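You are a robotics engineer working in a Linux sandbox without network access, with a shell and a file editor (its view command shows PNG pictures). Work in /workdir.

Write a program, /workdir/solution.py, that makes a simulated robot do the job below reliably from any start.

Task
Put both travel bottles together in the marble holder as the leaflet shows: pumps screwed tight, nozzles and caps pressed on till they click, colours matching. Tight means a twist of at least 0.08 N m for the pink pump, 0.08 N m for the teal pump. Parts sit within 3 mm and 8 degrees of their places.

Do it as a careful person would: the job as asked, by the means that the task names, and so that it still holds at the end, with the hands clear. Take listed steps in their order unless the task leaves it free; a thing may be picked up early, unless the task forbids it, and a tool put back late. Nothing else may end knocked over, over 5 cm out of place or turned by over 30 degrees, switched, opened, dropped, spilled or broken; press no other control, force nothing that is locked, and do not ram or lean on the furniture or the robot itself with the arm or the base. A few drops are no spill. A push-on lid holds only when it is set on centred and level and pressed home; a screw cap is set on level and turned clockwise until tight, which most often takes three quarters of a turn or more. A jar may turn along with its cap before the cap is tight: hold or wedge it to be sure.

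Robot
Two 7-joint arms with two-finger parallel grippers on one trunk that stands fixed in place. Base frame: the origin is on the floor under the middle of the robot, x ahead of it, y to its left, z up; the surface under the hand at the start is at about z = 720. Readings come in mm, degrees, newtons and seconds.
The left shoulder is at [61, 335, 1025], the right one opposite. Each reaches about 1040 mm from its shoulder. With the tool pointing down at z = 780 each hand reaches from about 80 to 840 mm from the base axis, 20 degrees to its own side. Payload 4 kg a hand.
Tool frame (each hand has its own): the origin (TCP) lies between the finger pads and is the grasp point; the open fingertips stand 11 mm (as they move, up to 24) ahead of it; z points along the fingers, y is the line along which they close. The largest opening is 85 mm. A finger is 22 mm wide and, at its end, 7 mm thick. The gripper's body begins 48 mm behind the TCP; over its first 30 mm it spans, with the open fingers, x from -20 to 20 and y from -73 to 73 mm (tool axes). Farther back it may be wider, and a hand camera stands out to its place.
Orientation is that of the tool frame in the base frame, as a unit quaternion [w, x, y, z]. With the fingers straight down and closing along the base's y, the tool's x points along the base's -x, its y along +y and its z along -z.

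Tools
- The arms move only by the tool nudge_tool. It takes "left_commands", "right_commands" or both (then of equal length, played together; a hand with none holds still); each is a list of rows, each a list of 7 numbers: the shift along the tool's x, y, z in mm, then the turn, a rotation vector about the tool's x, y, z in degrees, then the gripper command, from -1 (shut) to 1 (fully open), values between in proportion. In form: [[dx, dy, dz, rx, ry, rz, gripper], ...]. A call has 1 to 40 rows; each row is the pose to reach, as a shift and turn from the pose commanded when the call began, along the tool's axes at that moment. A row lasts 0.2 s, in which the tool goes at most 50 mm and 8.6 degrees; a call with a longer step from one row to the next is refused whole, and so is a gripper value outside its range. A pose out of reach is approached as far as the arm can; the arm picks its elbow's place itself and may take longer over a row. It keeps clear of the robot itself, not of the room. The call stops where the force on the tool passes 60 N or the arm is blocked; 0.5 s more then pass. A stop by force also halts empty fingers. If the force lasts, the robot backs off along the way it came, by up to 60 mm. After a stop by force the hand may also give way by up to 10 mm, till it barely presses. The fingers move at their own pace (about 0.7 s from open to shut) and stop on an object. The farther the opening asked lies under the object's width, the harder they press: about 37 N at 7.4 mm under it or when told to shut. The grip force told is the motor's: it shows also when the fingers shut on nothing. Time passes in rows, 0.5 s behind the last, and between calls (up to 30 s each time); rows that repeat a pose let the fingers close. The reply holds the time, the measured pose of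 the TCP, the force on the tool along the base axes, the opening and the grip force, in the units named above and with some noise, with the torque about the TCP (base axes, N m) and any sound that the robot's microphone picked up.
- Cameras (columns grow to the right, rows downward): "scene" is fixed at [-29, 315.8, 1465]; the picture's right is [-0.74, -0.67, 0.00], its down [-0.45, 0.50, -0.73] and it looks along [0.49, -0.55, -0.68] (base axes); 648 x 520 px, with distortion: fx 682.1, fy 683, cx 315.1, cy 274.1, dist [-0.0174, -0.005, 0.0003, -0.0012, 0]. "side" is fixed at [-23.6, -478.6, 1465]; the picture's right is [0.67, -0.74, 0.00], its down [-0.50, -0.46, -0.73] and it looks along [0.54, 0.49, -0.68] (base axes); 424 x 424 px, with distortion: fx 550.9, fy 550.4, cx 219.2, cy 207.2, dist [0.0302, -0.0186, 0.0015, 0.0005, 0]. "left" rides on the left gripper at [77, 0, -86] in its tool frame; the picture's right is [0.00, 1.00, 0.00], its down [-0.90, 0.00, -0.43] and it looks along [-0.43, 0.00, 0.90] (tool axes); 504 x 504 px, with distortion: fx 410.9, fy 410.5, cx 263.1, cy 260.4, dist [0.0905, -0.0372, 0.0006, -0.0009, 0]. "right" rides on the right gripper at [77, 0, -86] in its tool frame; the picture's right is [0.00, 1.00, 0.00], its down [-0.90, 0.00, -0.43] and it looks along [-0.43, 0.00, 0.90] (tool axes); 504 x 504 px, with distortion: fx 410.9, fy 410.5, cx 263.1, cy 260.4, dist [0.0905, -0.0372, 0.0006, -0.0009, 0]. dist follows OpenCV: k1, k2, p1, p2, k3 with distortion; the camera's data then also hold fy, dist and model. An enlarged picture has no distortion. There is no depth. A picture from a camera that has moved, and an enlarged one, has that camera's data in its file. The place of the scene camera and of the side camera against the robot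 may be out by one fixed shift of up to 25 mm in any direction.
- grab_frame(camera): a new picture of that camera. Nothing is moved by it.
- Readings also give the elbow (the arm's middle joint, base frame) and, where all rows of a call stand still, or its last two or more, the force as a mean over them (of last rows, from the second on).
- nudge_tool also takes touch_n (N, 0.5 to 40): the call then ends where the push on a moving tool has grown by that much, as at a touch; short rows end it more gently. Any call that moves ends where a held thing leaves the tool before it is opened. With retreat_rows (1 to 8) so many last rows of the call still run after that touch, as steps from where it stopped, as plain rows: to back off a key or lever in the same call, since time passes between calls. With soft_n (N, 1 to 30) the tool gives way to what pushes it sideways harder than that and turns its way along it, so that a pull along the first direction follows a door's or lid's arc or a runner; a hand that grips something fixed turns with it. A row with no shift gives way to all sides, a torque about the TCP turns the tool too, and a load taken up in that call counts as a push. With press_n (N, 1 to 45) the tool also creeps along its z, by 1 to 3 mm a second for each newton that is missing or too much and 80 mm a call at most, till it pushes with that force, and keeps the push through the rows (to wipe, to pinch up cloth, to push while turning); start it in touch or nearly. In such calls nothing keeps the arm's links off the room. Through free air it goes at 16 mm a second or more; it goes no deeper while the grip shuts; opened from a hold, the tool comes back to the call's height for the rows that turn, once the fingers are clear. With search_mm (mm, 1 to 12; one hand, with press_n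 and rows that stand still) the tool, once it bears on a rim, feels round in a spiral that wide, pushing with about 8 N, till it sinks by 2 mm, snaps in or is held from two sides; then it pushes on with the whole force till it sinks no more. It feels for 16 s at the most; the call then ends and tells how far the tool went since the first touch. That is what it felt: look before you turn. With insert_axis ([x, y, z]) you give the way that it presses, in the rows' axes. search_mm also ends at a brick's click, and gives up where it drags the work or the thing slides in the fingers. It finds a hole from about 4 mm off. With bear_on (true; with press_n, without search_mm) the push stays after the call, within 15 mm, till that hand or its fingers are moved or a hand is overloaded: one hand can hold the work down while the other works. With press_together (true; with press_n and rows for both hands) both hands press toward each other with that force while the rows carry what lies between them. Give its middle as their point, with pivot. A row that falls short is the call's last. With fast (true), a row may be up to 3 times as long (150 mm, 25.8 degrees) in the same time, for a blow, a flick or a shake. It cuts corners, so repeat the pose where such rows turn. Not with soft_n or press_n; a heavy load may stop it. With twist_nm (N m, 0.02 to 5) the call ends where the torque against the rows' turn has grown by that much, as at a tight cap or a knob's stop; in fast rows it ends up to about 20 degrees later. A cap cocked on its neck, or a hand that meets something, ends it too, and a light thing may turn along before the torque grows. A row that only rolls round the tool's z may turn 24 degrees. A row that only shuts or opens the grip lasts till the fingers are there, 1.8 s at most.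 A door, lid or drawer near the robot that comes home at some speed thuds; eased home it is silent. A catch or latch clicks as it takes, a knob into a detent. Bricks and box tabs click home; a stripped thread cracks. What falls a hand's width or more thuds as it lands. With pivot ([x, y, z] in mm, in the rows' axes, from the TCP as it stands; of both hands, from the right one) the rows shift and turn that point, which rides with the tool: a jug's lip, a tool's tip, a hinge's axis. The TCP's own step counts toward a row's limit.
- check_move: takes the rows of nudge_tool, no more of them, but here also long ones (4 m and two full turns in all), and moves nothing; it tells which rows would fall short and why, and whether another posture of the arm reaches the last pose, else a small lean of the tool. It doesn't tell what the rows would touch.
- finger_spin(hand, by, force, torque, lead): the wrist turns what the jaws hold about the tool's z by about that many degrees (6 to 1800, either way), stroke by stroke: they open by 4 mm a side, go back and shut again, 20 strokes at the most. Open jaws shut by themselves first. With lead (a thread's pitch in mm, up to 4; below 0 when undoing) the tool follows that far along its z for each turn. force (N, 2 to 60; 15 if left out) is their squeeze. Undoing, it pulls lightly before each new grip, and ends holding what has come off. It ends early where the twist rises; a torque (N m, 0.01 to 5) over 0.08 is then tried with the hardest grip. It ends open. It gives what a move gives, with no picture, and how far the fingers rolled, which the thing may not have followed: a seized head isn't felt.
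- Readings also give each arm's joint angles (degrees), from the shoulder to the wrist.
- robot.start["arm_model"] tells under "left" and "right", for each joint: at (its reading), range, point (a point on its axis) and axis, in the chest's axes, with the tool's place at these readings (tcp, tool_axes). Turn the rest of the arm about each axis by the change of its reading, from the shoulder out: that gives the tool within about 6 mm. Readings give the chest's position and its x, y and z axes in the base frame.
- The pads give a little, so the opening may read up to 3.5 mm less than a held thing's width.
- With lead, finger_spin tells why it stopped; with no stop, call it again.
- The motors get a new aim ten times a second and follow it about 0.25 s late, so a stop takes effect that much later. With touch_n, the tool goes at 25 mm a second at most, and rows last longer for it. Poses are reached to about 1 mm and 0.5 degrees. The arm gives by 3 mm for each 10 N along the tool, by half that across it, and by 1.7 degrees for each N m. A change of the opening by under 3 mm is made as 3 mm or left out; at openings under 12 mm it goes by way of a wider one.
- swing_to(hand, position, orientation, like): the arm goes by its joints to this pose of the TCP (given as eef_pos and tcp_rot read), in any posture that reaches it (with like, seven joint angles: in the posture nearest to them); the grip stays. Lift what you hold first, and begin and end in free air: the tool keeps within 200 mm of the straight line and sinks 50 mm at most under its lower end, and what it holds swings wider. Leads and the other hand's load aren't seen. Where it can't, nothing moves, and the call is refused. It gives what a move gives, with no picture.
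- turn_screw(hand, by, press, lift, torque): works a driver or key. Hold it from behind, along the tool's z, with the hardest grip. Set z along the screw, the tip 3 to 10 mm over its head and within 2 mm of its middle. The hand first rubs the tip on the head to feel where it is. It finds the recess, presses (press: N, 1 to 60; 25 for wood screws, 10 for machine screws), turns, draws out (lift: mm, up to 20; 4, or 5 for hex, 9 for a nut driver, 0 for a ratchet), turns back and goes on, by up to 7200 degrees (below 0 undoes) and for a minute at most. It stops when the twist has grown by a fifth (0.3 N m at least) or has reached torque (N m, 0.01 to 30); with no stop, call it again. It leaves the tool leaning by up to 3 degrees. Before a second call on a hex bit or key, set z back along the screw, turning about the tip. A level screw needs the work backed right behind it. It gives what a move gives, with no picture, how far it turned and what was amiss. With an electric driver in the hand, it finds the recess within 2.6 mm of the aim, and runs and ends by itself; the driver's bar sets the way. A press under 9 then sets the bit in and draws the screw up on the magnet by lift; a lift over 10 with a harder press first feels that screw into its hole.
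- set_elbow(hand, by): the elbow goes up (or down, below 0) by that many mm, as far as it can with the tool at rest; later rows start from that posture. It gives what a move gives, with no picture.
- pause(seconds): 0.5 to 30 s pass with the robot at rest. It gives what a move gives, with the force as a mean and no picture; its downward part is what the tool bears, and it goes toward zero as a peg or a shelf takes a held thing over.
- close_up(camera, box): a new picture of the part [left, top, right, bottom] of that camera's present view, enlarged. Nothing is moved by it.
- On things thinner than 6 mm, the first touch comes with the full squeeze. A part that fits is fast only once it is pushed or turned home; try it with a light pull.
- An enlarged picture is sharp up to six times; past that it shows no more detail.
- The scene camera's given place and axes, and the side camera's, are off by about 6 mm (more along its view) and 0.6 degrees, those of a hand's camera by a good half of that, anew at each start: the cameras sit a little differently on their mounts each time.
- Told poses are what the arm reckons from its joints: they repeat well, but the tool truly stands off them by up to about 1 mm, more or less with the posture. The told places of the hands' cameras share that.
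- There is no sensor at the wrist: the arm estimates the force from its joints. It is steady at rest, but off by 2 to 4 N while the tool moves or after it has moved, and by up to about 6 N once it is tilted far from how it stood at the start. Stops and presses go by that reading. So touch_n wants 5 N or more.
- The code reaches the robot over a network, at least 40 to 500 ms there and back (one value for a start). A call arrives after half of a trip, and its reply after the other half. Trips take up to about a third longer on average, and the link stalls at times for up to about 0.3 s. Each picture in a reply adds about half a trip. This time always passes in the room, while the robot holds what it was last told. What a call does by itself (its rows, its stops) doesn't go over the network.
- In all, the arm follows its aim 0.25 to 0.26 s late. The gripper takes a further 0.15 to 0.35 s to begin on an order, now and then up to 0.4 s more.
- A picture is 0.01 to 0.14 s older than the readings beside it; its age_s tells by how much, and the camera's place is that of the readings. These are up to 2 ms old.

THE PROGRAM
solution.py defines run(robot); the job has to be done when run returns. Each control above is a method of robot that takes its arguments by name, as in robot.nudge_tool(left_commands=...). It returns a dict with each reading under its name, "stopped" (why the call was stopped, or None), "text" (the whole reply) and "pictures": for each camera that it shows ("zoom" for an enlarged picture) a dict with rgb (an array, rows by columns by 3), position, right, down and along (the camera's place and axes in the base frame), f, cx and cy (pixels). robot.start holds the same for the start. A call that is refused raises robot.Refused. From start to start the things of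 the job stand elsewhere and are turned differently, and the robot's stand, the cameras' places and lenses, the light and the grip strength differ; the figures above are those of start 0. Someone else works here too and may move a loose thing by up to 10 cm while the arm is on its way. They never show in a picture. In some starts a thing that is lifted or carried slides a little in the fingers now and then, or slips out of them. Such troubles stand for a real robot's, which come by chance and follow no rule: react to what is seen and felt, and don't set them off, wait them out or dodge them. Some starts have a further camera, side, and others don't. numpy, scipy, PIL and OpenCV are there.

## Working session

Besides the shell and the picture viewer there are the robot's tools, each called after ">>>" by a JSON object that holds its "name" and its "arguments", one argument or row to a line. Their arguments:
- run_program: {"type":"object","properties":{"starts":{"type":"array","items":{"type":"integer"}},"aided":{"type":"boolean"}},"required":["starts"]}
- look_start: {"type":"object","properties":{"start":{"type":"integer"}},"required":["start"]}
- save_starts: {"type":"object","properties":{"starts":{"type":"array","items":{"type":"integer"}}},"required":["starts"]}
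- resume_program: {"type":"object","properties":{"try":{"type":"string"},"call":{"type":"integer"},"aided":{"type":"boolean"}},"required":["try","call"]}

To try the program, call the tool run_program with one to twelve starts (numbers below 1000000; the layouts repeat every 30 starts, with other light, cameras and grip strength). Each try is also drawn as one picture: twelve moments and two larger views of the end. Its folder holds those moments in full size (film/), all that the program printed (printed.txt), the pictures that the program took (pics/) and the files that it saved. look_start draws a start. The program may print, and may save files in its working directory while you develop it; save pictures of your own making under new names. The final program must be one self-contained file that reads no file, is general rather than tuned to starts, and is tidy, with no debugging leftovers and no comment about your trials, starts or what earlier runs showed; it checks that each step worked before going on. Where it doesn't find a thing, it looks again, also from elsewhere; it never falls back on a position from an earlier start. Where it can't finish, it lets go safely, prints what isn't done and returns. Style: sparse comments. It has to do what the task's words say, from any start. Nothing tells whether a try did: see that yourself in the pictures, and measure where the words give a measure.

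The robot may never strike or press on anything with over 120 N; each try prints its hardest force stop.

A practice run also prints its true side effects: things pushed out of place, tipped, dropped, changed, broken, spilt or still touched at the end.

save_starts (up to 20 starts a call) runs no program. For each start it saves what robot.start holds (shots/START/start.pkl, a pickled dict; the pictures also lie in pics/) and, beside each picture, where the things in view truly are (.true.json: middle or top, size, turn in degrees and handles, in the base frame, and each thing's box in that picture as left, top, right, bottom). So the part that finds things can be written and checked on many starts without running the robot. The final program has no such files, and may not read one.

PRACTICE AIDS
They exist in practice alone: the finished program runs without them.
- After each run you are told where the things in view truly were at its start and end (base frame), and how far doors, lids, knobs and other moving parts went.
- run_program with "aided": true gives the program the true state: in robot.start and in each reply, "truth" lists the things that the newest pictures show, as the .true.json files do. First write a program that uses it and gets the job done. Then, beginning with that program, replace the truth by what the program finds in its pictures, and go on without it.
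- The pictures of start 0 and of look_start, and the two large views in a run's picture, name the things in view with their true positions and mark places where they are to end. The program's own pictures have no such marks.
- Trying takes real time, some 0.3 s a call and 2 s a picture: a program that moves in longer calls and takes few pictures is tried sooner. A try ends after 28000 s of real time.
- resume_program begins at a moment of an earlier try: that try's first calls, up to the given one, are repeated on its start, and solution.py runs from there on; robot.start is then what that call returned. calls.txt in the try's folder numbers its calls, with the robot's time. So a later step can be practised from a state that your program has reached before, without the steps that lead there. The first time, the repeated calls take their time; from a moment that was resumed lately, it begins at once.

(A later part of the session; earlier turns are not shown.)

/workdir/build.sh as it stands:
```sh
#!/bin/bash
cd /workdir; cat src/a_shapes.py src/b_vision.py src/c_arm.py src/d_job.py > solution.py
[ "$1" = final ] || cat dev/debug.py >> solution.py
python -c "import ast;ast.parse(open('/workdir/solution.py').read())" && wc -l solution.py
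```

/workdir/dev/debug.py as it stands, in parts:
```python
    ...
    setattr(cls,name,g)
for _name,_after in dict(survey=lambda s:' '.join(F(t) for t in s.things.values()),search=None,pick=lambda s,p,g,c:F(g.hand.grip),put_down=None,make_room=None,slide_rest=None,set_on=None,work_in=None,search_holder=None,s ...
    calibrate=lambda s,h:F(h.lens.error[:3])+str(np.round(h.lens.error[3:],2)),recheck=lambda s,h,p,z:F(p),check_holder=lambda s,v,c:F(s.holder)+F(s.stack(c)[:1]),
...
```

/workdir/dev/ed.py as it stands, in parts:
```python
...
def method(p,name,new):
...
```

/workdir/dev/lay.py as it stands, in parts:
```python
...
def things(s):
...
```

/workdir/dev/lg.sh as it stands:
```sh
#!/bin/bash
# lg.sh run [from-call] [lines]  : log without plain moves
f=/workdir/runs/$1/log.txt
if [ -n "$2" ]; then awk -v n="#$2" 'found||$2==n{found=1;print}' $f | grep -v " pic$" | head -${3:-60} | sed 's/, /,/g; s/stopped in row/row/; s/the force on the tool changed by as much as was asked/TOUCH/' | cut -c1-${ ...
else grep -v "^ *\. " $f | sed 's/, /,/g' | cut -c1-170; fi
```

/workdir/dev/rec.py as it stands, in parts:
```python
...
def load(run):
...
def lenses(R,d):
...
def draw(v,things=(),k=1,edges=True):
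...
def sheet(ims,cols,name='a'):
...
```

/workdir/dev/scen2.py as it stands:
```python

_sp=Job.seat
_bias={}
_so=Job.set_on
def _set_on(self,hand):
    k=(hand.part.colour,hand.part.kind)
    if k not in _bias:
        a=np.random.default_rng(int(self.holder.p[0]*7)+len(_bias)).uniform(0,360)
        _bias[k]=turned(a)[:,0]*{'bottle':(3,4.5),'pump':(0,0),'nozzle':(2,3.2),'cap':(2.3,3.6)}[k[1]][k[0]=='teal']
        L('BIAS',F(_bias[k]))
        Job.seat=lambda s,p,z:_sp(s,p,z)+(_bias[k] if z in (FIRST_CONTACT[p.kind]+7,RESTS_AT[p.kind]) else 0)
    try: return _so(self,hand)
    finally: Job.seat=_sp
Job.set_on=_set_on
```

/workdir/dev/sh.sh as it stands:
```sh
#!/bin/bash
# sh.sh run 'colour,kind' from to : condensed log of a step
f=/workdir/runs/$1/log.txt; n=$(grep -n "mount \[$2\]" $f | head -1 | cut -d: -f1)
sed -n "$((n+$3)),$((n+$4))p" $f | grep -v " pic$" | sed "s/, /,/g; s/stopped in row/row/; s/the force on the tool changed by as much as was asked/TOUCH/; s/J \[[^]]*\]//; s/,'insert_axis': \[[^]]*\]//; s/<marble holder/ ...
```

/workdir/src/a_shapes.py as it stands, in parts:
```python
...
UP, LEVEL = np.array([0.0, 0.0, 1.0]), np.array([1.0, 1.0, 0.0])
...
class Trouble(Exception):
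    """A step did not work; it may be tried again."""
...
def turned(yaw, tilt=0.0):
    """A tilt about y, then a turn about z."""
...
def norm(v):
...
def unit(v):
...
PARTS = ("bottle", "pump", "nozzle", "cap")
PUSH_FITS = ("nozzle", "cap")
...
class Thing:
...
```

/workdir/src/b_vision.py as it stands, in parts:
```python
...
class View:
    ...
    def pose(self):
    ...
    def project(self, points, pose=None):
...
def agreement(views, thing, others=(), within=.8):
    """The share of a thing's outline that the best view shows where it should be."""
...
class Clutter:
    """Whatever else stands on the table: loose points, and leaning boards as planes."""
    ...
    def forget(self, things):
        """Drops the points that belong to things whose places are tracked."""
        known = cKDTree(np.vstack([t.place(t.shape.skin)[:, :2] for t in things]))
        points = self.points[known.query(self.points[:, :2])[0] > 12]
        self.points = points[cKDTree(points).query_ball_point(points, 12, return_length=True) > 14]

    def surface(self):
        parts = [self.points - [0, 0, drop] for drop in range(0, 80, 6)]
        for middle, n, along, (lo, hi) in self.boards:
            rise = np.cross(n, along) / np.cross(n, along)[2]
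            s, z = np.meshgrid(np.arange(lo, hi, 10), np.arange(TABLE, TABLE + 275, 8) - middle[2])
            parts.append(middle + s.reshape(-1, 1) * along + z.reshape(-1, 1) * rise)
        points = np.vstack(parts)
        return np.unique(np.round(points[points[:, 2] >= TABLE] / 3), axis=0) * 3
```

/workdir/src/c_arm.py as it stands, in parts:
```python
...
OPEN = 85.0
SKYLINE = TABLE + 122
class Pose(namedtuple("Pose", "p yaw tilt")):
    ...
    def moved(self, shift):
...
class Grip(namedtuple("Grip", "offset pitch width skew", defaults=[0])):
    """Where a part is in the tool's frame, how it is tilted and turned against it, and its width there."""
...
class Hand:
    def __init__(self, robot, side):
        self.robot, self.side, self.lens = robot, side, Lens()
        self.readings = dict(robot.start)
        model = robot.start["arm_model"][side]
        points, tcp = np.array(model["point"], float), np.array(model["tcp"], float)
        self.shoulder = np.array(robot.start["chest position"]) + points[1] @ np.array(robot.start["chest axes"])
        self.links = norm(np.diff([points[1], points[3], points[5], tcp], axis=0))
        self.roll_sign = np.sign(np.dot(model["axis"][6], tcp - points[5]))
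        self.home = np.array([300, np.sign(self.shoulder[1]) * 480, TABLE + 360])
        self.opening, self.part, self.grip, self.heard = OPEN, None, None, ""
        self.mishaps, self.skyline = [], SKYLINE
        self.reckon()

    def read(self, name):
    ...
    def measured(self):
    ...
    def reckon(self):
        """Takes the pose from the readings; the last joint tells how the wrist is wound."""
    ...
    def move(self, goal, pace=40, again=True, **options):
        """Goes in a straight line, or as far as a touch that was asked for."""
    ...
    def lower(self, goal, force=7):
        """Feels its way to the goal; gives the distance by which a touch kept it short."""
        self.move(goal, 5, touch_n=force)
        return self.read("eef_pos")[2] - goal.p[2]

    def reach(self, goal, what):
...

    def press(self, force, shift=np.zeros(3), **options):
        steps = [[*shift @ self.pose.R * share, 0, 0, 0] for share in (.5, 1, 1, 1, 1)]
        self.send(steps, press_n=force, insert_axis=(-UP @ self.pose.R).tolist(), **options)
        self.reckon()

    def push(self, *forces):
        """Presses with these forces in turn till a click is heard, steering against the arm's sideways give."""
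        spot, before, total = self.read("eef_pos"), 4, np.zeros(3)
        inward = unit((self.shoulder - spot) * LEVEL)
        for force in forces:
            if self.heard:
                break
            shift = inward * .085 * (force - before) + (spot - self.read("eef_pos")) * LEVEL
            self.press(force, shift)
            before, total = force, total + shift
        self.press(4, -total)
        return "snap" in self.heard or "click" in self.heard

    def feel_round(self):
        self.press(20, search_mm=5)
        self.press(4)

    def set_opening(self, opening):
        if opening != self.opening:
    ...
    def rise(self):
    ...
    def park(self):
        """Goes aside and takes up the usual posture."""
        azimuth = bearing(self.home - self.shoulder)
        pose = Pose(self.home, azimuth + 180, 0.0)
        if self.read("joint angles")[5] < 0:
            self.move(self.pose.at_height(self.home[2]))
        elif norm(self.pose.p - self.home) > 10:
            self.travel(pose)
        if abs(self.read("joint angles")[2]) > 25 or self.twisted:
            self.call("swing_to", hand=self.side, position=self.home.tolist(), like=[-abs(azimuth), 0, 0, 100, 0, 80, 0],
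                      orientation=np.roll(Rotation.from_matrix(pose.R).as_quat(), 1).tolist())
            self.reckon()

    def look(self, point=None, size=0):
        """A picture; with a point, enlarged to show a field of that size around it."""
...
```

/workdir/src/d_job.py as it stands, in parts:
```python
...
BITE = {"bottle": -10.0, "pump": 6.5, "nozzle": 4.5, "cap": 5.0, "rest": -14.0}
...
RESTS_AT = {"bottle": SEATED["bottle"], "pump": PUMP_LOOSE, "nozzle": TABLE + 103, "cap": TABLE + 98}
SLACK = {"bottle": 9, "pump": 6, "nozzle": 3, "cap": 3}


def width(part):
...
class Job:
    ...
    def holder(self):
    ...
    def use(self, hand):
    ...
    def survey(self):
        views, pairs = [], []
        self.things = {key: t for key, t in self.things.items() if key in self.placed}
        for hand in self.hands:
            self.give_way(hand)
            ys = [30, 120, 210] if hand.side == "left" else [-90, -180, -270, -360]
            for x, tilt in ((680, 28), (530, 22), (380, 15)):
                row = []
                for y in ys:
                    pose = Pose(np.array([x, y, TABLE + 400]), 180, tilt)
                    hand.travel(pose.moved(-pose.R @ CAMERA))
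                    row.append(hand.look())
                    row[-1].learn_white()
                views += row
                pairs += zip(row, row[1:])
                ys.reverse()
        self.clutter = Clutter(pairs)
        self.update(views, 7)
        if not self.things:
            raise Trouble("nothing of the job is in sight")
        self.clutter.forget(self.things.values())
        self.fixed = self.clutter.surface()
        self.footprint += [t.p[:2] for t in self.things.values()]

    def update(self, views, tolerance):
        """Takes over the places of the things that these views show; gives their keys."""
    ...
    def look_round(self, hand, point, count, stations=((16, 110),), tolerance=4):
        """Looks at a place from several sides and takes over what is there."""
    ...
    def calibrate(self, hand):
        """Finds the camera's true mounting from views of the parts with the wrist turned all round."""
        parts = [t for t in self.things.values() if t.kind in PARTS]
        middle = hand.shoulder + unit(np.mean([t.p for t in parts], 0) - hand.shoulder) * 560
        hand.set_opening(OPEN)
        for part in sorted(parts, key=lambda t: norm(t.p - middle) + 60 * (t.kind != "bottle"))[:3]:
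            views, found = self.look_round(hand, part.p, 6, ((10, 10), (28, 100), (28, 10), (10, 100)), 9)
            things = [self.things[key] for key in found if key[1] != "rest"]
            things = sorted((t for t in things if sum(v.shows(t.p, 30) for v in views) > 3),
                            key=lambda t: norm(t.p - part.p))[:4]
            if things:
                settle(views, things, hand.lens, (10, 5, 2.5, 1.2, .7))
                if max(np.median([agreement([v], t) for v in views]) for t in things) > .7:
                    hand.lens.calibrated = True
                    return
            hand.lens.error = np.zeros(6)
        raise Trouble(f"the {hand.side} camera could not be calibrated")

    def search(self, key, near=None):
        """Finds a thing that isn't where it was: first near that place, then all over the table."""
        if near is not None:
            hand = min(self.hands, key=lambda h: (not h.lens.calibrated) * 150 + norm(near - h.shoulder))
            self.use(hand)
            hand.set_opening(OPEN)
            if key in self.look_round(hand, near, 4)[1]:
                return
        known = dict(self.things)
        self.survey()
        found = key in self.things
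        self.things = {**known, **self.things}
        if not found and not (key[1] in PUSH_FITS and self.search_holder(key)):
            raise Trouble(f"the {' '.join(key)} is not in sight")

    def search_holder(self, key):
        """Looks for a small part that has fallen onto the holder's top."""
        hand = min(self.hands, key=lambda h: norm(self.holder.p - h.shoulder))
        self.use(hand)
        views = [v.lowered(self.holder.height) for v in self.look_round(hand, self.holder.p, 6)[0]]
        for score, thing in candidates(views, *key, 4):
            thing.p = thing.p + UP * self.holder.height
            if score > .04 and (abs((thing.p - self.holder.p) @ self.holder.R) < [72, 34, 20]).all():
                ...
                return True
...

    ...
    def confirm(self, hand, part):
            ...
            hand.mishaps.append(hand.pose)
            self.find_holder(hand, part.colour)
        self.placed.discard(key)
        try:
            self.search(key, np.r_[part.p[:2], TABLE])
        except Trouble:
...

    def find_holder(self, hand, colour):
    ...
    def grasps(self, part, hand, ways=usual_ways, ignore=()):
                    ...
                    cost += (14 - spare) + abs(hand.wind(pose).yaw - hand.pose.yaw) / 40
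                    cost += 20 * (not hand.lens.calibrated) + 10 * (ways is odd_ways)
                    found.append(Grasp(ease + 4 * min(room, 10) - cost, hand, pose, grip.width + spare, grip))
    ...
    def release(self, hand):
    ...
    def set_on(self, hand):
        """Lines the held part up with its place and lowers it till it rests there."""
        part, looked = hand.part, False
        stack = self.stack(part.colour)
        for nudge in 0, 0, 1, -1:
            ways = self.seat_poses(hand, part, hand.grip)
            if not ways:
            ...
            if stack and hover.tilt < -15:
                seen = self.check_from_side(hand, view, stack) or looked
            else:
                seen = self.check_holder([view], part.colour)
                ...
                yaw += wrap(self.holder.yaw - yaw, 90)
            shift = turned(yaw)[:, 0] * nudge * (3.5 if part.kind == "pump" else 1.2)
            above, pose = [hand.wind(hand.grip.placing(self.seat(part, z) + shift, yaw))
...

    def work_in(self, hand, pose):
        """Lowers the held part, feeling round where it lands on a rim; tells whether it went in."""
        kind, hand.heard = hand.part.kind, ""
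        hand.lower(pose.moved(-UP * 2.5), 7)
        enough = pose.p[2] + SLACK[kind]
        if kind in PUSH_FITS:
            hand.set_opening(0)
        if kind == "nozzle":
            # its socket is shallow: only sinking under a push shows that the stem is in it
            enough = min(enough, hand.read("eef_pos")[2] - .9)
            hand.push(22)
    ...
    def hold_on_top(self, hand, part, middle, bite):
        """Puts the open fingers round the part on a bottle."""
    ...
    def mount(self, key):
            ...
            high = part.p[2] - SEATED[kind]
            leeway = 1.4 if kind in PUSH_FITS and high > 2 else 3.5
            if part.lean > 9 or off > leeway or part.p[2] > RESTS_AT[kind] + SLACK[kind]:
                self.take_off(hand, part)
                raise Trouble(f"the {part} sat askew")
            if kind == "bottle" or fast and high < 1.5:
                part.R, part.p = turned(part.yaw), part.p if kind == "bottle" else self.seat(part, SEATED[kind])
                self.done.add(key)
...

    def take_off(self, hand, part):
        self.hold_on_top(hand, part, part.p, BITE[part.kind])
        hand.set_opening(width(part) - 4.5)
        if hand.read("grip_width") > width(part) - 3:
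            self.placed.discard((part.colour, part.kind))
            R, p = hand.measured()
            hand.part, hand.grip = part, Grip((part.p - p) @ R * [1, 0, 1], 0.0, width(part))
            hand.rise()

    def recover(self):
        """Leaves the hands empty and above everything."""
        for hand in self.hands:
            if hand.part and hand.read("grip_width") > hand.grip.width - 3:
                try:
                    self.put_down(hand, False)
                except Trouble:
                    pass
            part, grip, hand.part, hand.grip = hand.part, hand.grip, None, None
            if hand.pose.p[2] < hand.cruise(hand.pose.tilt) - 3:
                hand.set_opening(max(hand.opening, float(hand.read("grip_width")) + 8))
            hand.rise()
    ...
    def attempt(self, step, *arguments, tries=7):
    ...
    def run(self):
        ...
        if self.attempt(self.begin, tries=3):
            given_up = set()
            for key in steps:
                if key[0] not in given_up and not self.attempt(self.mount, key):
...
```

View /workdir/dev/a.png

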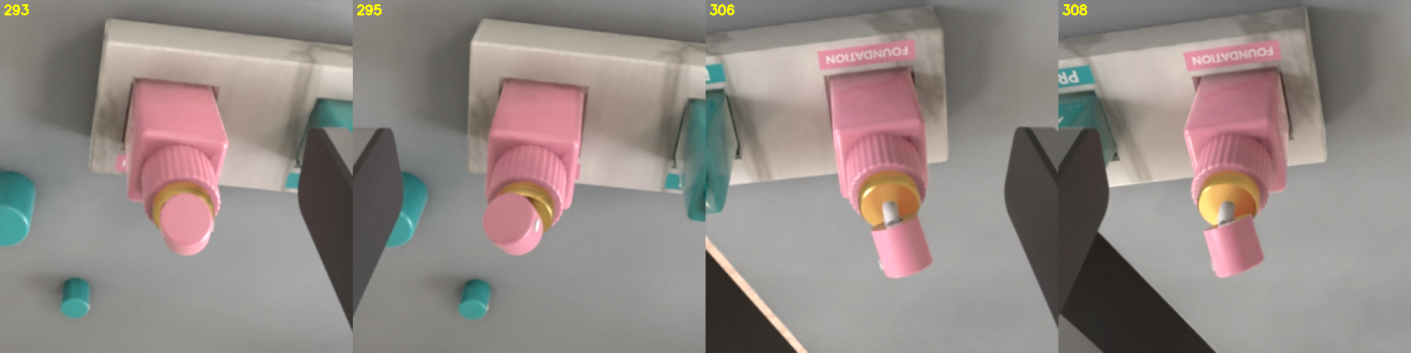

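```bash
cd /workdir; cat > /tmp/e.py <<'E'
import sys; sys.path.insert(0,'/workdir/dev'); from ed import *
sub('b_vision.py',[('''        points = self.points[known.query(self.points[:, :2])[0] > 12]
        self.points = points[cKDTree(points).query_ball_point(points, 12, return_length=True) > 14]
''','''        self.points = self.points[known.query(self.points[:, :2])[0] > 12]
'''),
('''        parts = [self.points - [0, 0, drop] for drop in range(0, 80, 6)]
''','''        dense = self.points[cKDTree(self.points).query_ball_point(self.points, 12, return_length=True) > 14]
        parts = [dense - [0, 0, drop] for drop in range(0, 80, 6)]
''')])
sub('c_arm.py',[('''
    def feel_round(self):
        self.press(20, search_mm=5)
        self.press(4)
''',''),
('def press(self, force, shift=np.zeros(3), **options):','def press(self, force, shift):'),
('.tolist(), **options)\n        self.reckon()','.tolist())\n        self.reckon()'),
('''        return self.read("eef_pos")[2] - goal.p[2]
''','''        self.touched = self.read("eef_pos")
        return self.touched[2] - goal.p[2]
'''),
('''        spot, before, total = self.read("eef_pos"), 4, np.zeros(3)
        inward = unit((self.shoulder - spot) * LEVEL)
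''','''        before, total = 4, np.zeros(3)
        inward = unit((self.shoulder - self.touched) * LEVEL)
'''),
('(spot - self.read("eef_pos")) * LEVEL','(self.touched - self.read("eef_pos")) * LEVEL'),
('self.mishaps, self.skyline = [], SKYLINE','self.mishaps, self.skyline, self.touched = [], SKYLINE, None'),
('''        self.press(4, -total)
''','''        if before > 4:
            self.press(4, -total)
'''),
])
method('d_job.py','work_in','''    def work_in(self, hand, pose):
        """Lowers the held part; tells whether it went in rather than landing on a rim."""
        kind, hand.heard = hand.part.kind, ""
        if hand.lower(pose.moved(-UP * 2.5), 7) > 2.5 + SLACK[kind]:
            return False
        if kind in PUSH_FITS:
            hand.set_opening(0)
        # a nozzle's socket is shallow: only sinking under a light push shows that the stem is in it
        return kind != "nozzle" or hand.push(17) or hand.pose.p[2] < hand.touched[2] - .6
''')
method('d_job.py','take_off','''    def take_off(self, hand, part):
        """Lifts a part off again; tells whether it came free of its bottle."""
        self.hold_on_top(hand, part, part.p, BITE[part.kind])
        hand.set_opening(width(part) - 4.5)
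        if hand.read("grip_width") < width(part) - 3:
            raise Trouble(f"the fingers missed the {part}")
        (R, p), low, bottle = hand.measured(), hand.pose, self.things[part.colour, "bottle"]
        hand.part, hand.grip = part, Grip((part.p - p) @ R * [1, 0, 1], 0.0, width(part))
        hand.move(low.moved(UP * 10), 5)
        if part is not bottle:
            view, raised = hand.look(), copy(bottle)
            raised.p = bottle.p + UP * 10
            if agreement([view], raised, within=1.5) > agreement([view], bottle, within=1.5):
                hand.lower(low)
                self.release(hand)
                return False
        self.placed.discard((part.colour, part.kind))
        hand.rise()
        return True
''')
sub('d_job.py',[
('''SLACK = {"bottle": 9, "pump": 6, "nozzle": 3, "cap": 3}
''','''SLACK = {"bottle": 9, "pump": 6, "nozzle": 3, "cap": 3}
NUDGE = {"bottle": 2.5, "pump": 3.5, "nozzle": 1.7, "cap": 1.7}
'''),
('''        views, pairs = [], []
        self.things = {key: t for key, t in self.things.items() if key in self.placed}
''','''        """Looks over the whole table; gives the keys of what it found."""
        views, pairs = [], []
'''),
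('''        self.clutter = Clutter(pairs)
        self.update(views, 7)
''','''        if not self.placed:
            self.clutter = Clutter(pairs)
        found = self.update(views, 7)
'''),
('''        self.footprint += [t.p[:2] for t in self.things.values()]
''','''        self.footprint += [t.p[:2] for t in self.things.values()]
        return found
'''),
('parts = [t for t in self.things.values() if t.kind in PARTS]','parts = [t for key, t in self.things.items() if t.kind in PARTS and key not in self.placed]'),
('''        known = dict(self.things)
        self.survey()
        found = key in self.things
        self.things = {**known, **self.things}
        if not found and not (key[1] in PUSH_FITS and self.search_holder(key)):
''','''        if key not in self.survey() and not (key[1] in PUSH_FITS and self.search_holder(key)):
'''),
('''        hand = min(self.hands, key=lambda h: norm(self.holder.p - h.shoulder))
        self.use(hand)
''','''        hand = self.looker(self.holder.p)
'''),
('''        if near is not None:
            hand = min(self.hands, key=lambda h: (not h.lens.calibrated) * 150 + norm(near - h.shoulder))
            self.use(hand)
            hand.set_opening(OPEN)
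            if key in self.look_round(hand, near, 4)[1]:
                return
''','''        if near is not None and key in self.look_round(self.looker(near), near, 4)[1]:
            return
'''),
('''    def search(self, key, near=None):
''','''    def looker(self, point):
        hand = min(self.hands, key=lambda h: (not h.lens.calibrated, norm(point - h.shoulder)))
        self.use(hand)
        hand.set_opening(OPEN)
        return hand

    def search(self, key, near=None):
'''),
('cost += 20 * (not hand.lens.calibrated)','cost += 100 * (not hand.lens.calibrated)'),
('''        part, looked = hand.part, False
        stack = self.stack(part.colour)
        for nudge in 0, 0, 1, -1:
''','''        part, looks = hand.part, 0
        stack = self.stack(part.colour)
        for side in None, None, 0, 180, 60, 240, 120, 300:
'''),
('or looked\n','or looks\n'),
('''                self.find_holder(hand, part.colour)
                looked = True
                continue
''','''                if looks == 2:
                    break
                self.find_holder(hand, part.colour)
                looks += 1
                continue
'''),
('shift = turned(yaw)[:, 0] * nudge * (3.5 if part.kind == "pump" else 1.2)','shift = 0 if side is None else turned(yaw + side)[:, 0] * NUDGE[part.kind]'),
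('''            leeway = 1.4 if kind in PUSH_FITS and high > 2 else 3.5
            if part.lean > 9 or off > leeway or part.p[2] > RESTS_AT[kind] + SLACK[kind]:
                self.take_off(hand, part)
                raise Trouble(f"the {part} sat askew")
            if kind == "bottle" or fast and high < 1.5:
''','''            leeway = 1.2 if kind == "nozzle" and part.p[2] > RESTS_AT[kind] - .7 else 3.5
            if part.lean > 9 or off > leeway or part.p[2] > RESTS_AT[kind] + SLACK[kind]:
                if self.take_off(hand, part):
                    raise Trouble(f"the {part} sat askew")
            elif kind == "bottle" or fast and high < 1.5:
'''),
('''            given_up = set()
''','''            for hand in self.hands[::-1]:
                self.attempt(self.use, hand, tries=1)
            given_up = set()
'''),
])
E
python /tmp/e.py && echo applied && sed -i "s/survey=lambda s:' '.join(F(t) for t in s.things.values())/survey=lambda s:' '.join(F(t) for t in s.things.values())/" dev/debug.py && ./build.sh && cat dev/scen2.py >> solution.py && sed -i "s/'bottle':(3,4.5),'pump':(0,0),'nozzle':(2,3.2),'cap':(2.3,3.6)/'bottle':(3,4),'pump':(2,3),'nozzle':(1.5,2.2),'cap':(1.8,2.5)/" solution.py dev/scen2.py && python -c "import solution" && python -m pyflakes solution.py 2>&1 | head -5; grep -n "def mount" -A34 src/d_job.py
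```

```text
applied
1680 solution.py
python3.13: No module named pyflakes
661:    def mount(self, key):
662-        self.current, kind, fast = key, key[1], False
663-        tops = [t.place(t.shape.skin)[:, 2].max() for t in self.things.values()]
664-        for hand in self.hands:
665-            hand.skyline = np.clip(max(tops) + 15, TABLE + 95, SKYLINE)
666-        if key not in self.placed:
667-            hand = self.fetch(key)
668-            self.set_on(hand)
669-            fast = kind in PUSH_FITS and hand.push(22, 33, 45)
670-            self.placed.add(key)
671-            self.release(hand)
672-        part = self.things[key]
673-        part.hidden_below = TABLE + 25
674-        hand = min(self.hands, key=lambda h: (not self.can_work(h, part), norm(h.pose.p - h.home) < 10))
675-        self.use(hand)
676-        for _ in range(4):
677-            off = self.confirm(hand, part)
678-            high = part.p[2] - SEATED[kind]
679-            leeway = 1.2 if kind == "nozzle" and part.p[2] > RESTS_AT[kind] - .7 else 3.5
680-            if part.lean > 9 or off > leeway or part.p[2] > RESTS_AT[kind] + SLACK[kind]:
681-                if self.take_off(hand, part):
682-                    raise Trouble(f"the {part} sat askew")
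683-            elif kind == "bottle" or fast and high < 1.5:
684-                part.R, part.p = turned(part.yaw), part.p if kind == "bottle" else self.seat(part, SEATED[kind])
685-                self.done.add(key)
686-                return
687-            fast = self.screw(hand, part) if kind == "pump" else self.press_from_above(hand, part) or high < 1
688-        raise Trouble(f"the {part} would not go home")
689-
690-    def take_off(self, hand, part):
691-        """Lifts a part off again; tells whether it came free of its bottle."""
692-        self.hold_on_top(hand, part, part.p, BITE[part.kind])
693-        hand.set_opening(width(part) - 4.5)
694-        if hand.read("grip_width") < width(part) - 3:
695-            raise Trouble(f"the fingers missed the {part}")
```

>>> {"name": "run_program", "arguments": {
  "starts": [5,19,24,22]
}}

```text
start 5: the program ran to its end; ended at 928 s after 434 calls; force stops 0; side effects: none; picture: runs/025_start5/film.png
truly, at the start (base frame, mm): marble bottle holder middle [287.0, -56.0, 734.0], turned 164.0 degrees; pink travel bottle middle [407.0, -146.0, 755.0], turned 60.0 degrees; teal travel bottle middle [504.0, 8.0, 755.0], turned -175.0 degrees; pink pump middle [475.0, 112.0, 734.0], turned 161.0 degrees; pink nozzle middle [611.0, -30.0, 727.0], turned -124.0 degrees; pink bottle cap middle [455.0, -217.0, 733.0], turned 36.0 degrees; teal pump middle [524.0, -156.0, 734.0], turned 12.0 degrees; teal nozzle middle [404.0, 54.0, 727.0], turned -120.0 degrees; teal bottle cap middle [418.0, -24.0, 733.0], turned 51.0 degrees; opal globe middle [456.0, -347.0, 741.0], turned 180.0 degrees; opal globe middle [529.0, -347.0, 741.0], turned 180.0 degrees; opal globe middle [383.0,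 -347.0, 741.0], turned 180.0 degrees; pump rest middle [521.0, -113.0, 749.0], turned -89.0 degrees; led module middle [298.0, -400.0, 735.0], turned 180.0 degrees; vanity mirror middle [458.0, -515.0, 738.0], turned -90.0 degrees; led module middle [298.0, -447.0, 735.0], turned 180.0 degrees
truly, at the end (base frame, mm): marble bottle holder middle [288.0, -56.0, 734.0], turned 164.0 degrees; pink travel bottle middle [327.0, -68.0, 762.0], turned 74.0 degrees; teal travel bottle middle [249.0, -45.0, 762.0], turned 163.0 degrees; pink pump middle [327.0, -68.0, 777.0], turned 133.0 degrees; pink nozzle middle [327.0, -68.0, 816.0], turned -119.0 degrees; pink bottle cap middle [327.0, -68.0, 816.0], turned 36.0 degrees; teal pump middle [249.0, -45.0, 777.0], turned 164.0 degrees; teal nozzle middle [249.0, -46.0, 816.0], turned -120.0 degrees; teal bottle cap middle [249.0, -45.0, 816.0], turned 51.0 degrees; led module middle [298.0, -494.0, 735.0], turned 180.0 degrees; led module middle [298.0, -447.0, 735.0], turned 180.0 degrees; led module middle [298.0, -541.0, 735.0], turned 180.0 degrees; led module middle [298.0, -400.0, 735.0], turned 180.0 degrees; led module middle [298.0, -588.0, 735.0], turned 180.0 degrees; opal globe middle [383.0, -347.0, 741.0], turned 180.0 degrees; vanity mirror middle [458.0, -515.0, 738.0], turned -90.0 degrees
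Both bottles are put together.

start 19: the program ran to its end; ended at 1097 s after 531 calls; force stops 0; side effects: none; picture: runs/025_start19/film.png
truly, at the start (base frame, mm): marble bottle holder middle [506.0, 23.0, 734.0], turned -31.0 degrees; pink travel bottle middle [379.0, 128.0, 755.0], turned 113.0 degrees; teal travel bottle middle [587.0, 131.0, 755.0], turned 21.0 degrees; pink pump middle [373.0, -144.0, 734.0], turned 101.0 degrees; pink nozzle middle [431.0, -69.0, 727.0], turned 86.0 degrees; pink bottle cap middle [624.0, -57.0, 733.0], turned 177.0 degrees; teal pump middle [564.0, -157.0, 734.0], turned -178.0 degrees; teal nozzle middle [630.0, -112.0, 727.0], turned 89.0 degrees; teal bottle cap middle [438.0, -129.0, 733.0], turned 98.0 degrees; opal globe middle [483.0, -347.0, 741.0], turned 180.0 degrees; opal globe middle [556.0, -347.0, 741.0], turned 180.0 degrees; led module middle [398.0, -400.0, 735.0], turned 180.0 degrees; pump rest middle [621.0, -194.0, 749.0], turned -91.0 degrees; opal globe middle [629.0, -347.0, 741.0], turned 180.0 degrees; led module middle [398.0, -447.0, 735.0], turned 180.0 degrees; led module middle [398.0, -494.0, 735.0], turned 180.0 degrees
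truly, at the end (base frame, mm): marble bottle holder middle [507.0, 26.0, 734.0], turned -32.0 degrees; pink travel bottle middle [474.0, 47.0, 762.0], turned 148.0 degrees; teal travel bottle middle [541.0, 5.0, 762.0], turned 59.0 degrees; pink pump middle [474.0, 47.0, 777.0], turned 102.0 degrees; pink nozzle middle [474.0, 47.0, 816.0], turned 88.0 degrees; pink bottle cap middle [474.0, 47.0, 816.0], turned 174.0 degrees; teal pump middle [541.0, 5.0, 777.0], turned -17.0 degrees; teal nozzle middle [541.0, 5.0, 816.0], turned 73.0 degrees; teal bottle cap middle [541.0, 5.0, 816.0], turned 69.0 degrees; led module middle [398.0, -494.0, 735.0], turned 180.0 degrees; led module middle [398.0, -447.0, 735.0], turned 180.0 degrees; led module middle [398.0, -541.0, 735.0], turned 180.0 degrees; led module middle [398.0, -400.0, 735.0], turned 180.0 degrees; opal globe middle [483.0, -347.0, 741.0], turned 180.0 degrees; vanity mirror middle [558.0, -515.0, 738.0], turned -90.0 degrees; opal globe middle [556.0, -347.0, 741.0], turned 180.0 degrees
Retrying: the teal cap would not go into its place
Both bottles are put together.

start 24: the program ran to its end; ended at 1208 s after 500 calls; force stops 0; side effects: none; picture: runs/025_start24/film.png
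truly, at the start (base frame, mm): marble bottle holder middle [643.0, -207.0, 734.0], turned 97.0 degrees; pink travel bottle middle [694.0, 139.0, 755.0], turned 120.0 degrees; teal travel bottle middle [496.0, 87.0, 755.0], turned -85.0 degrees; pink pump middle [498.0, -98.0, 734.0], turned 18.0 degrees; pink nozzle middle [542.0, 24.0, 727.0], turned 20.0 degrees; pink bottle cap middle [838.0, 14.0, 733.0], turned 2.0 degrees; teal pump middle [613.0, -78.0, 734.0], turned 47.0 degrees; teal nozzle middle [641.0, 36.0, 727.0], turned 137.0 degrees; teal bottle cap middle [736.0, 98.0, 733.0], turned -87.0 degrees; pump rest middle [748.0, -86.0, 749.0], turned -45.0 degrees; opal globe middle [799.0, -257.0, 741.0], turned -135.0 degrees; led module middle [776.0, -355.0, 735.0], turned -135.0 degrees; opal globe middle [851.0, -206.0, 741.0], turned -135.0 degrees; led module middle [810.0, -388.0, 735.0], turned -135.0 degrees
truly, at the end (base frame, mm): marble bottle holder middle [645.0, -205.0, 734.0], turned 90.0 degrees; pink travel bottle middle [645.0, -245.0, 762.0], turned 179.0 degrees; teal travel bottle middle [646.0, -165.0, 762.0], turned -90.0 degrees; pink pump middle [645.0, -245.0, 777.0], turned -51.0 degrees; pink nozzle middle [645.0, -245.0, 816.0], turned 28.0 degrees; pink bottle cap middle [645.0, -245.0, 816.0], turned -45.0 degrees; teal pump middle [646.0, -165.0, 777.0], turned 60.0 degrees; teal nozzle middle [646.0, -165.0, 816.0], turned 135.0 degrees; teal bottle cap middle [646.0, -165.0, 816.0], turned -88.0 degrees
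Both bottles are put together.

start 22: the program ran to its end; ended at 1923 s after 1078 calls; force stops 0; side effects: ts pink nozzle on the floor; picture: runs/025_start22/film.png
truly, at the start (base frame, mm): marble bottle holder middle [457.0, 71.0, 734.0], turned -94.0 degrees; pink travel bottle middle [676.0, 104.0, 755.0], turned 70.0 degrees; teal travel bottle middle [698.0, 8.0, 755.0], turned -175.0 degrees; pink pump middle [396.0, -205.0, 734.0], turned -151.0 degrees; pink nozzle middle [526.0, 76.0, 727.0], turned 148.0 degrees; pink bottle cap middle [558.0, -220.0, 733.0], turned -176.0 degrees; teal pump middle [518.0, -97.0, 734.0], turned -177.0 degrees; teal nozzle middle [597.0, -23.0, 727.0], turned 15.0 degrees; teal bottle cap middle [614.0, -73.0, 733.0], turned -173.0 degrees; opal globe middle [483.0, -297.0, 741.0], turned 180.0 degrees; opal globe middle [556.0, -297.0, 741.0], turned 180.0 degrees; pump rest middle [568.0, -140.0, 749.0], turned -90.0 degrees; led module middle [398.0, -350.0, 735.0], turned 180.0 degrees; opal globe middle [629.0, -297.0, 741.0], turned 180.0 degrees; led module middle [398.0, -397.0, 735.0], turned 180.0 degrees; led module middle [398.0, -444.0, 735.0], turned 180.0 degrees
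truly, at the end (base frame, mm): marble bottle holder middle [460.0, 71.0, 734.0], turned -95.0 degrees; pink travel bottle middle [463.0, 111.0, 762.0], turned 85.0 degrees; teal travel bottle middle [457.0, 32.0, 762.0], turned -95.0 degrees; pink pump middle [463.0, 111.0, 777.0], turned 25.0 degrees; pink nozzle middle [765.0, 194.0, 8.0], turned 45.0 degrees; pink bottle cap middle [558.0, -220.0, 733.0], turned -176.0 degrees; teal pump middle [457.0, 32.0, 777.0], turned -112.0 degrees; teal nozzle middle [457.0, 32.0, 816.0], turned 10.0 degrees; teal bottle cap middle [457.0, 32.0, 816.0], turned -164.0 degrees; led module middle [398.0, -491.0, 735.0], turned 180.0 degrees; led module middle [398.0, -444.0, 735.0], turned 180.0 degrees; led module middle [398.0, -538.0, 735.0], turned 180.0 degrees; led module middle [398.0, -397.0, 735.0], turned 180.0 degrees; led module middle [398.0, -350.0, 735.0], turned 180.0 degrees; opal globe middle [483.0, -297.0, 741.0], turned 180.0 degrees; vanity mirror middle [558.0, -465.0, 738.0], turned -90.0 degrees
Retrying: the teal bottle would not go into its place
Retrying: the pink nozzle is not in sight
Retrying: the pink nozzle is not in sight
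Retrying: the pink nozzle is not in sight
Retrying: the pink nozzle is not in sight
Retrying: the pink nozzle is not in sight
Retrying: the pink nozzle is not in sight
Retrying: the pink nozzle is not in sight
Not done: pink nozzle, pink cap
```

```bash
cd /workdir; python dev/sum.py '025*' | sed 's/g\.[0-9.]*/g/g' | cut -c1-330; dev/sh.sh 025_start22 pink,nozzle 10 110 150 | sed -n '/BIAS/,/find_holder/p' | head -60; python dev/t8.py | grep 025 | head -0; grep -h -B2 -A1 "press_n': 17" runs/025*/log.txt | grep -o "\(touch_n\|press_n': [0-9]*\).*\] F" | sed "s/,.*} [0-9.]* \[/ [/; s/': 7} [0-9.]*//" | awk '{printf "%s %s | ", $1$2, $(NF-1)} /: 4 /{print ""}' | sed 's/press_n//g' | cut -c1-90
```

```text
025_start19  | pbot:Pgggggi | tbot:Pggggggggi | ppum:Pgis720 s151! t0.43i | tpum:P?PdPgis720 s147! t0.47i | pnoz:Pg snap33i | tnoz:P?Pggg snap22i | pcap:Pggg snap33i | tcap:Pgggggggg[the teal cap would not go into its place]d | tcap:Pg snap22i end 845s
025_start22  | pbot:Pgggi | tbot:Pgggggggg[the teal bottle would not go into its place]d | tbot:Pgi | ppum:PPdP?Pgis720 s151! t0.25i | tpum:Pgis720 s151! t0.44i | pnoz:Pgggg<thud><thud>ihih?SURVEY?[the pink nozzle is not in sight] | pnoz:ihih?SURVEY?[the pink nozzle is not in sight] | pnoz:ihih?SURVEY?[the pink nozzle is not in 
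025_start24  | pbot:Pgi | tbot:Pggggggi | ppum:PdPgis720 s152! t0.10t0.45i | tpum:PdPgis720 s166! t0.10t0.36i | pnoz:Pg snap33i | tnoz:Pggg snap22iAiAi | pcap:PdPg snap22i | tcap:PdPgggg snap22i end 861s
025_start5  | pbot:Pgi | tbot:Pggggi | ppum:Pgis720 s167! t0.20t0.32i | tpum:RPPdPghgis720 s162! t0.21i | pnoz:Pggg snap33i | tnoz:Pg snap22i | pcap:Pgg snap22i | tcap:Pggggg snap22i end 693s
 BIAS [-0.1,1.5,-0.0]
 set_on right
  check_grip right V
   ->  Grip([-0.3,0.0,20.1],0.0) | agree pnoz:.73
   -> True <H [460.2,70.6,747.2] y-95 l0.0>[<pink bottle [464.0,110.9,757.0] y84 l0.0>]
  work_in right P([464.2,112.3,843.1],160,-0)
   . #336  r {'touch_n': 7} 756.8 [464.7,112.4,844.1] F [-0.6,-0.2,4.2] Mz -0.21 w 15.8  {'stopped': 'row 4 (right hand): TOUCH; the commanded pose no
   . #338  r {'press_n': 17} 759.8 [464.9,112.6,843.9] F [-0.8,-0.3,17.0] Mz -0.12 w 15.8  
   . #339  r {'press_n': 4} 761.4 [464.8,112.3,844.1] F [-0.2,0.6,4.2] Mz -0.06 w 15.8  
   -> False 
  check_grip right V
   ->  Grip([-0.3,-0.3,20.1],0.0) | agree pnoz:.81
   -> True <H [460.2,71.0,747.2] y-95 l0.0>[<pink bottle [464.2,111.3,757.0] y85 l0.0>]
  work_in right P([464.3,112.4,843.1],160,-0)
   . #345  r {'touch_n': 7} 768.6 [464.4,112.9,844.0] F [-0.6,1.1,6.6] Mz 0.07 w 15.8  
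   . #346  r {'press_n': 17} 770.2 [464.5,112.8,843.8] F [-0.8,0.1,17.4] Mz 0.0 w 15.8  
   . #347  r {'press_n': 4} 771.8 [464.6,112.4,844.0] F [0.3,2.3,4.3] Mz -0.01 w 15.8  
   -> False 
  check_grip right V
   ->  Grip([-0.3,-0.5,20.3],0.0) | agree pnoz:.86
   -> True <H [458.7,71.8,747.2] y-92 l0.0>[<pink bottle [460.3,112.4,757.0] y87 l0.0>]
  work_in right P([458.7,114.0,843.3],160,-0)
   . #353  r {'touch_n': 7} 779.1 [459.9,115.3,846.6] F [0.8,1.1,8.5] Mz 0.01 w 15.8  
   -> False 
  check_grip right V
   ->  Grip([-0.3,-0.3,20.4],0.0) | agree pnoz:.81
   -> True <H [457.6,71.2,747.2] y-92 l0.0>[<pink bottle [458.3,111.8,757.0] y88 l0.0>]
  work_in right P([460.0,112.4,843.4],163,-0)
   . #360  r {'touch_n': 7} 787.3 [460.9,113.2,846.0] F [0.7,0.8,8.7] Mz -0.03 w 15.8  
   . #361  r {'press_n': 17} 788.9 [462.0,113.8,844.0] F [1.9,0.9,16.5] Mz 0.01 w 15.8  
   . #362  r {'press_n': 4} 790.5 [461.1,112.8,844.0] F [3.0,2.4,4.3] Mz 0.02 w 15.8  
   -> True 
 . #363  r {'press_n': 22} 792.1 [462.7,113.8,842.9] F [4.0,0.7,20.6] Mz 0.0 w 15.8  
 . #364  r {'press_n': 33} 793.7 [464.0,114.1,839.8] F [7.3,0.7,30.7] Mz -0.03 w 15.8  
 . #365  r {'press_n': 45} 795.3 [464.9,111.2,834.2] F [8.7,-5.3,43.1] Mz 0.11 w 15.5  
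 . #366  r {'press_n': 4} 796.9 [461.9,111.6,835.7] F [2.9,0.9,6.1] Mz -0.01 w 15.5  
 confirm right <pink nozzle [461.8,111.9,815.3] y162 l0.3>
  inspect right <pink nozzle [461.8,111.9,815.3] y162 l0.3>
    -> True <H [459.9,70.7,747.2] y-96 l0.0>[<pink bottle [463.6,111.2,757.0] y85 l0.0>]
    -> True <H [459.8,70.6,747.2] y-96 l0.0>[<pink bottle [463.6,111.2,757.0] y85 l0.0>]
   ->  <pink nozzle [463.6,111.2,823.0] y159 l0.0> | agree pnoz:.00 pnoz:.00
  find_holder right pink
touch_n[475.5, 843.0] | ':17 840.1] | ':4 840.2] | 
touch_n[539.3, 843.7] | ':17 843.6] | ':4 843.8] | 
touch_n[539.8, 843.9] | ':17 843.7] | ':4 843.9] | 
touch_n[540.7, 843.4] | ':17 839.8] | ':4 839.9] | 
touch_n[464.7, 844.1] | ':17 843.9] | ':4 844.1] | 
touch_n[464.4, 844.0] | ':17 843.8] | ':4 844.0] | 
touch_n[460.9, 846.0] | ':17 844.0] | ':4 844.0] | 
touch_n[457.4, 843.9] | ':17 843.5] | ':4 843.8] | 
touch_n[457.9, 844.0] | ':17 841.5] | ':4 841.6] | 
touch_n[644.6, 843.6] | ':17 841.7] | ':4 841.9] | 
touch_n[648.0, 844.5] | ':17 844.5] | ':4 844.6] | 
touch_n[648.2, 844.4] | ':17 844.3] | ':4 844.4] | 
touch_n[645.9, 843.1] | ':17 840.7] | ':4 840.8] | 
touch_n[327.7, 843.4] | ':17 843.3] | ':4 843.5] | 
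touch_n[327.5, 843.6] | ':17 843.4] | ':4 843.5] | 
touch_n[326.6, 843.0] | ':17 840.4] | ':4 840.5] | 
touch_n[249.9, 842.8] | ':17 840.4] | ':4 840.6] | 
```

```bash
cd /workdir; dev/lg.sh 025_start22 345 14 140 | grep "^ *\. " | sed 's/J \[.*//'; ids=$(awk '$2=="#340"{f=1} f&&/ pic$/{gsub("#","",$2); printf "%s ",$2; if(++n==3) exit}' runs/025_start22/log.txt); echo $ids; python - $ids <<'E'
import sys
exec(open('/workdir/dev/rec.py').read().split("if __name__")[0])
R,d=load('025_start22'); L=lenses(R,d); ims=[]
for i in map(int,sys.argv[1:]):
    v=view(R,L,i); b=Thing('pink','bottle',turned(85),[464,111,757]); b.hidden_below=745
    p=Thing('pink','pump',turned(0),[464,111,794])
    q=v.project(np.array([464,111,790.])).astype(int); im=draw(v,[b,p],2,False)
    x,y=np.clip(q*2-230,0,1008-460); ims.append(im[y:y+460,x:x+460])
sheet(ims,3)
E
```

```text
   . #345  r {'touch_n': 7} 768.6 [464.4,112.9,844.0] F [-0.6,1.1,6.6] Mz 0.07 w 15.8 
   . #346  r {'press_n': 17,'insert_axis': [3.5317365358632567e-06,0.0,0.9999999999937634]} 770.2 [464.5,112.8,843.8] F [-0.8,0.1,17.4] Mz 0
   . #347  r {'press_n': 4,'insert_axis': [-0.0028945753150569045,0.0,0.9999958107080976]} 771.8 [464.6,112.4,844.0] F [0.3,2.3,4.3] Mz -0.0
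  . #348  r  773.0 [464.6,112.0,857.2] F [1.6,1.5,0.0] Mz 0.15 w 15.8 
  . #349  r  774.4 [422.5,126.2,867.2] F [2.5,2.5,-0.1] Mz -0.12 w 15.8 
  . #351  r  776.5 [459.0,114.1,859.6] F [0.6,1.7,0.6] Mz 0.02 w 15.8 
  . #352  r  777.7 [458.8,114.0,851.5] F [0.9,1.8,2.6] Mz -0.02 w 15.8 
   . #353  r {'touch_n': 7} 779.1 [459.9,115.3,846.6] F [0.8,1.1,8.5] Mz 0.01 w 15.8 
342 350 357
```

View /workdir/dev/a.png

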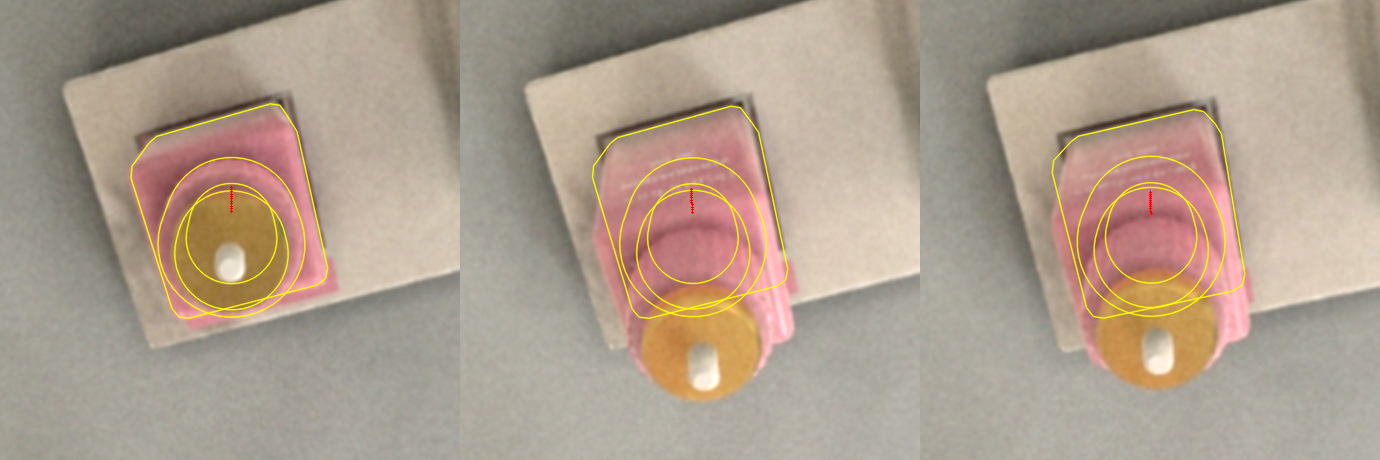

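```bash
cd /workdir; dev/sh.sh 025_start24 teal,nozzle 10 140 150 | grep -A1 "inspect\|heard" | grep -e "-> [0-9]\|heard"; dev/sh.sh 025_start24 teal,nozzle 10 140 150 | grep -e "-> [0-9.]* <"; echo; grep -h -e "-> [0-9.]* <.*\(nozzle\|cap\)" runs/02[135]*/log.txt | sed 's/.*<[a-z]* \([a-z]*\) \[.*, \([0-9.]*\)\].*/\1 \2/' | sort | awk '{a[$1]=a[$1]" "$2} END{for(k in a) print k a[k]}'; echo; dev/sh.sh 025_start22 pink,pump 0 100 170 | grep -v "^ *\. " | head -24
```

```text
 . #353  r {'press_n': 22} 900.2 [645.8,-165.6,836.2] F [-1.3,0.5,18.1] Mz 0.08 w 15.6  {'heard': 'snap'}
   -> 1.04 <teal nozzle [646.7,-165.9,817.8] y-180 l1.2> | agree tnoz:1.00 tnoz:.94
   -> 0.05 <teal nozzle [645.6,-165.3,816.5] y-179 l1.4> | agree tnoz:1.00 tnoz:.94
   -> 0.34 <teal nozzle [646.1,-165.0,817.0] y-179 l1.2> | agree tnoz:1.00 tnoz:.94

cap 733.3 815.5 815.8 815.8 815.9 815.9 815.9 816.0 816.0 816.1 816.2 816.4 816.4 816.5 816.8 816.8 816.9 817.0 817.0 817.2 817.5
rest 749.0 749.0 749.0 749.0 749.0 749.0 749.0 749.0 749.0
pump 733.4 794.0 794.0 794.0 794.0
nozzle 727.5 815.7 815.9 816.0 816.0 816.0 816.0 816.0 816.0 816.0 816.0 816.0 816.0 816.0 816.0 816.0 816.0 816.0 816.0 816.1 816.2 816.2 816.3 816.3 816.4 816.4 816.4 816.5 816.7 816.8 816.8 816.8 817.0 817.0 817.0 817.1 817.2 817.2 817.2 817.3 817.4 817.8 819.8 820.0 820.6 822.6 823.0 823.0 823.0 823.0 823.0 823.0 823.0 823.0 823.0 823.0 823.0 823.0 823.0 823.0 823.0 823.5
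bottle 749.0 749.0

mount [pink,pump]
 pick <pink pump [380.1,-214.0,733.5] y-160 l90.0> G(103,left,P([369.7,-217.8,746.8],-160,45),41) 
   -> True <pink pump [381.4,-214.0,733.5] y-151 l90.0> | agree ppum:.97 tpum:.95 pcap:.83
  -> False None
 pick <pink pump [381.4,-214.0,733.5] y-151 l90.0> G(59,left,P([389.6,-209.4,748.0],29,35),41) 
   -> True <pink pump [381.5,-214.1,733.5] y-150 l90.0> | agree ppum:.85
   -> True <pink pump [381.0,-214.0,733.5] y-151 l90.0> | agree ppum:1.00
  -> True Grip([-1.2,0.0,17.2],-125.0)
 put_down left
 pick <pink pump [605.1,50.4,733.4] y-120 l90.0> G(124,left,P([599.5,40.7,746.8],-120,45),41) 
   -> True <pink pump [607.6,49.2,733.4] y-120 l90.0> | agree ppum:.93 tcap:.35 pnoz:1.00 tnoz:.70
   search [pink,pump] [607.6,49.2,733.4] | agree ppum:.00
    update [V,V,V,V] 4
     -> [[pink,pump],[teal,cap],[teal,pump],[pink,nozzle],[teal,nozzle]] 
   -> False <pink pump [607.6,49.2,733.4] y-120 l90.0>
  -> False None
 pick <pink pump [585.9,97.8,733.4] y-110 l90.0> G(121,left,P([582.1,87.3,746.8],-110,45),41) 
   -> True <pink pump [585.6,97.3,733.4] y-108 l90.0> | agree ppum:.95 pnoz:1.00
   -> True <pink pump [585.6,97.4,733.4] y-108 l90.0> | agree ppum:1.00
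  -> True Grip([-0.8,0.0,17.2],55.0)
 BIAS [-0.1,2.0,-0.0]
 set_on left
  check_grip left V
   ->  Grip([-0.6,0.3,17.4],55.0) | agree ppum:.67
```

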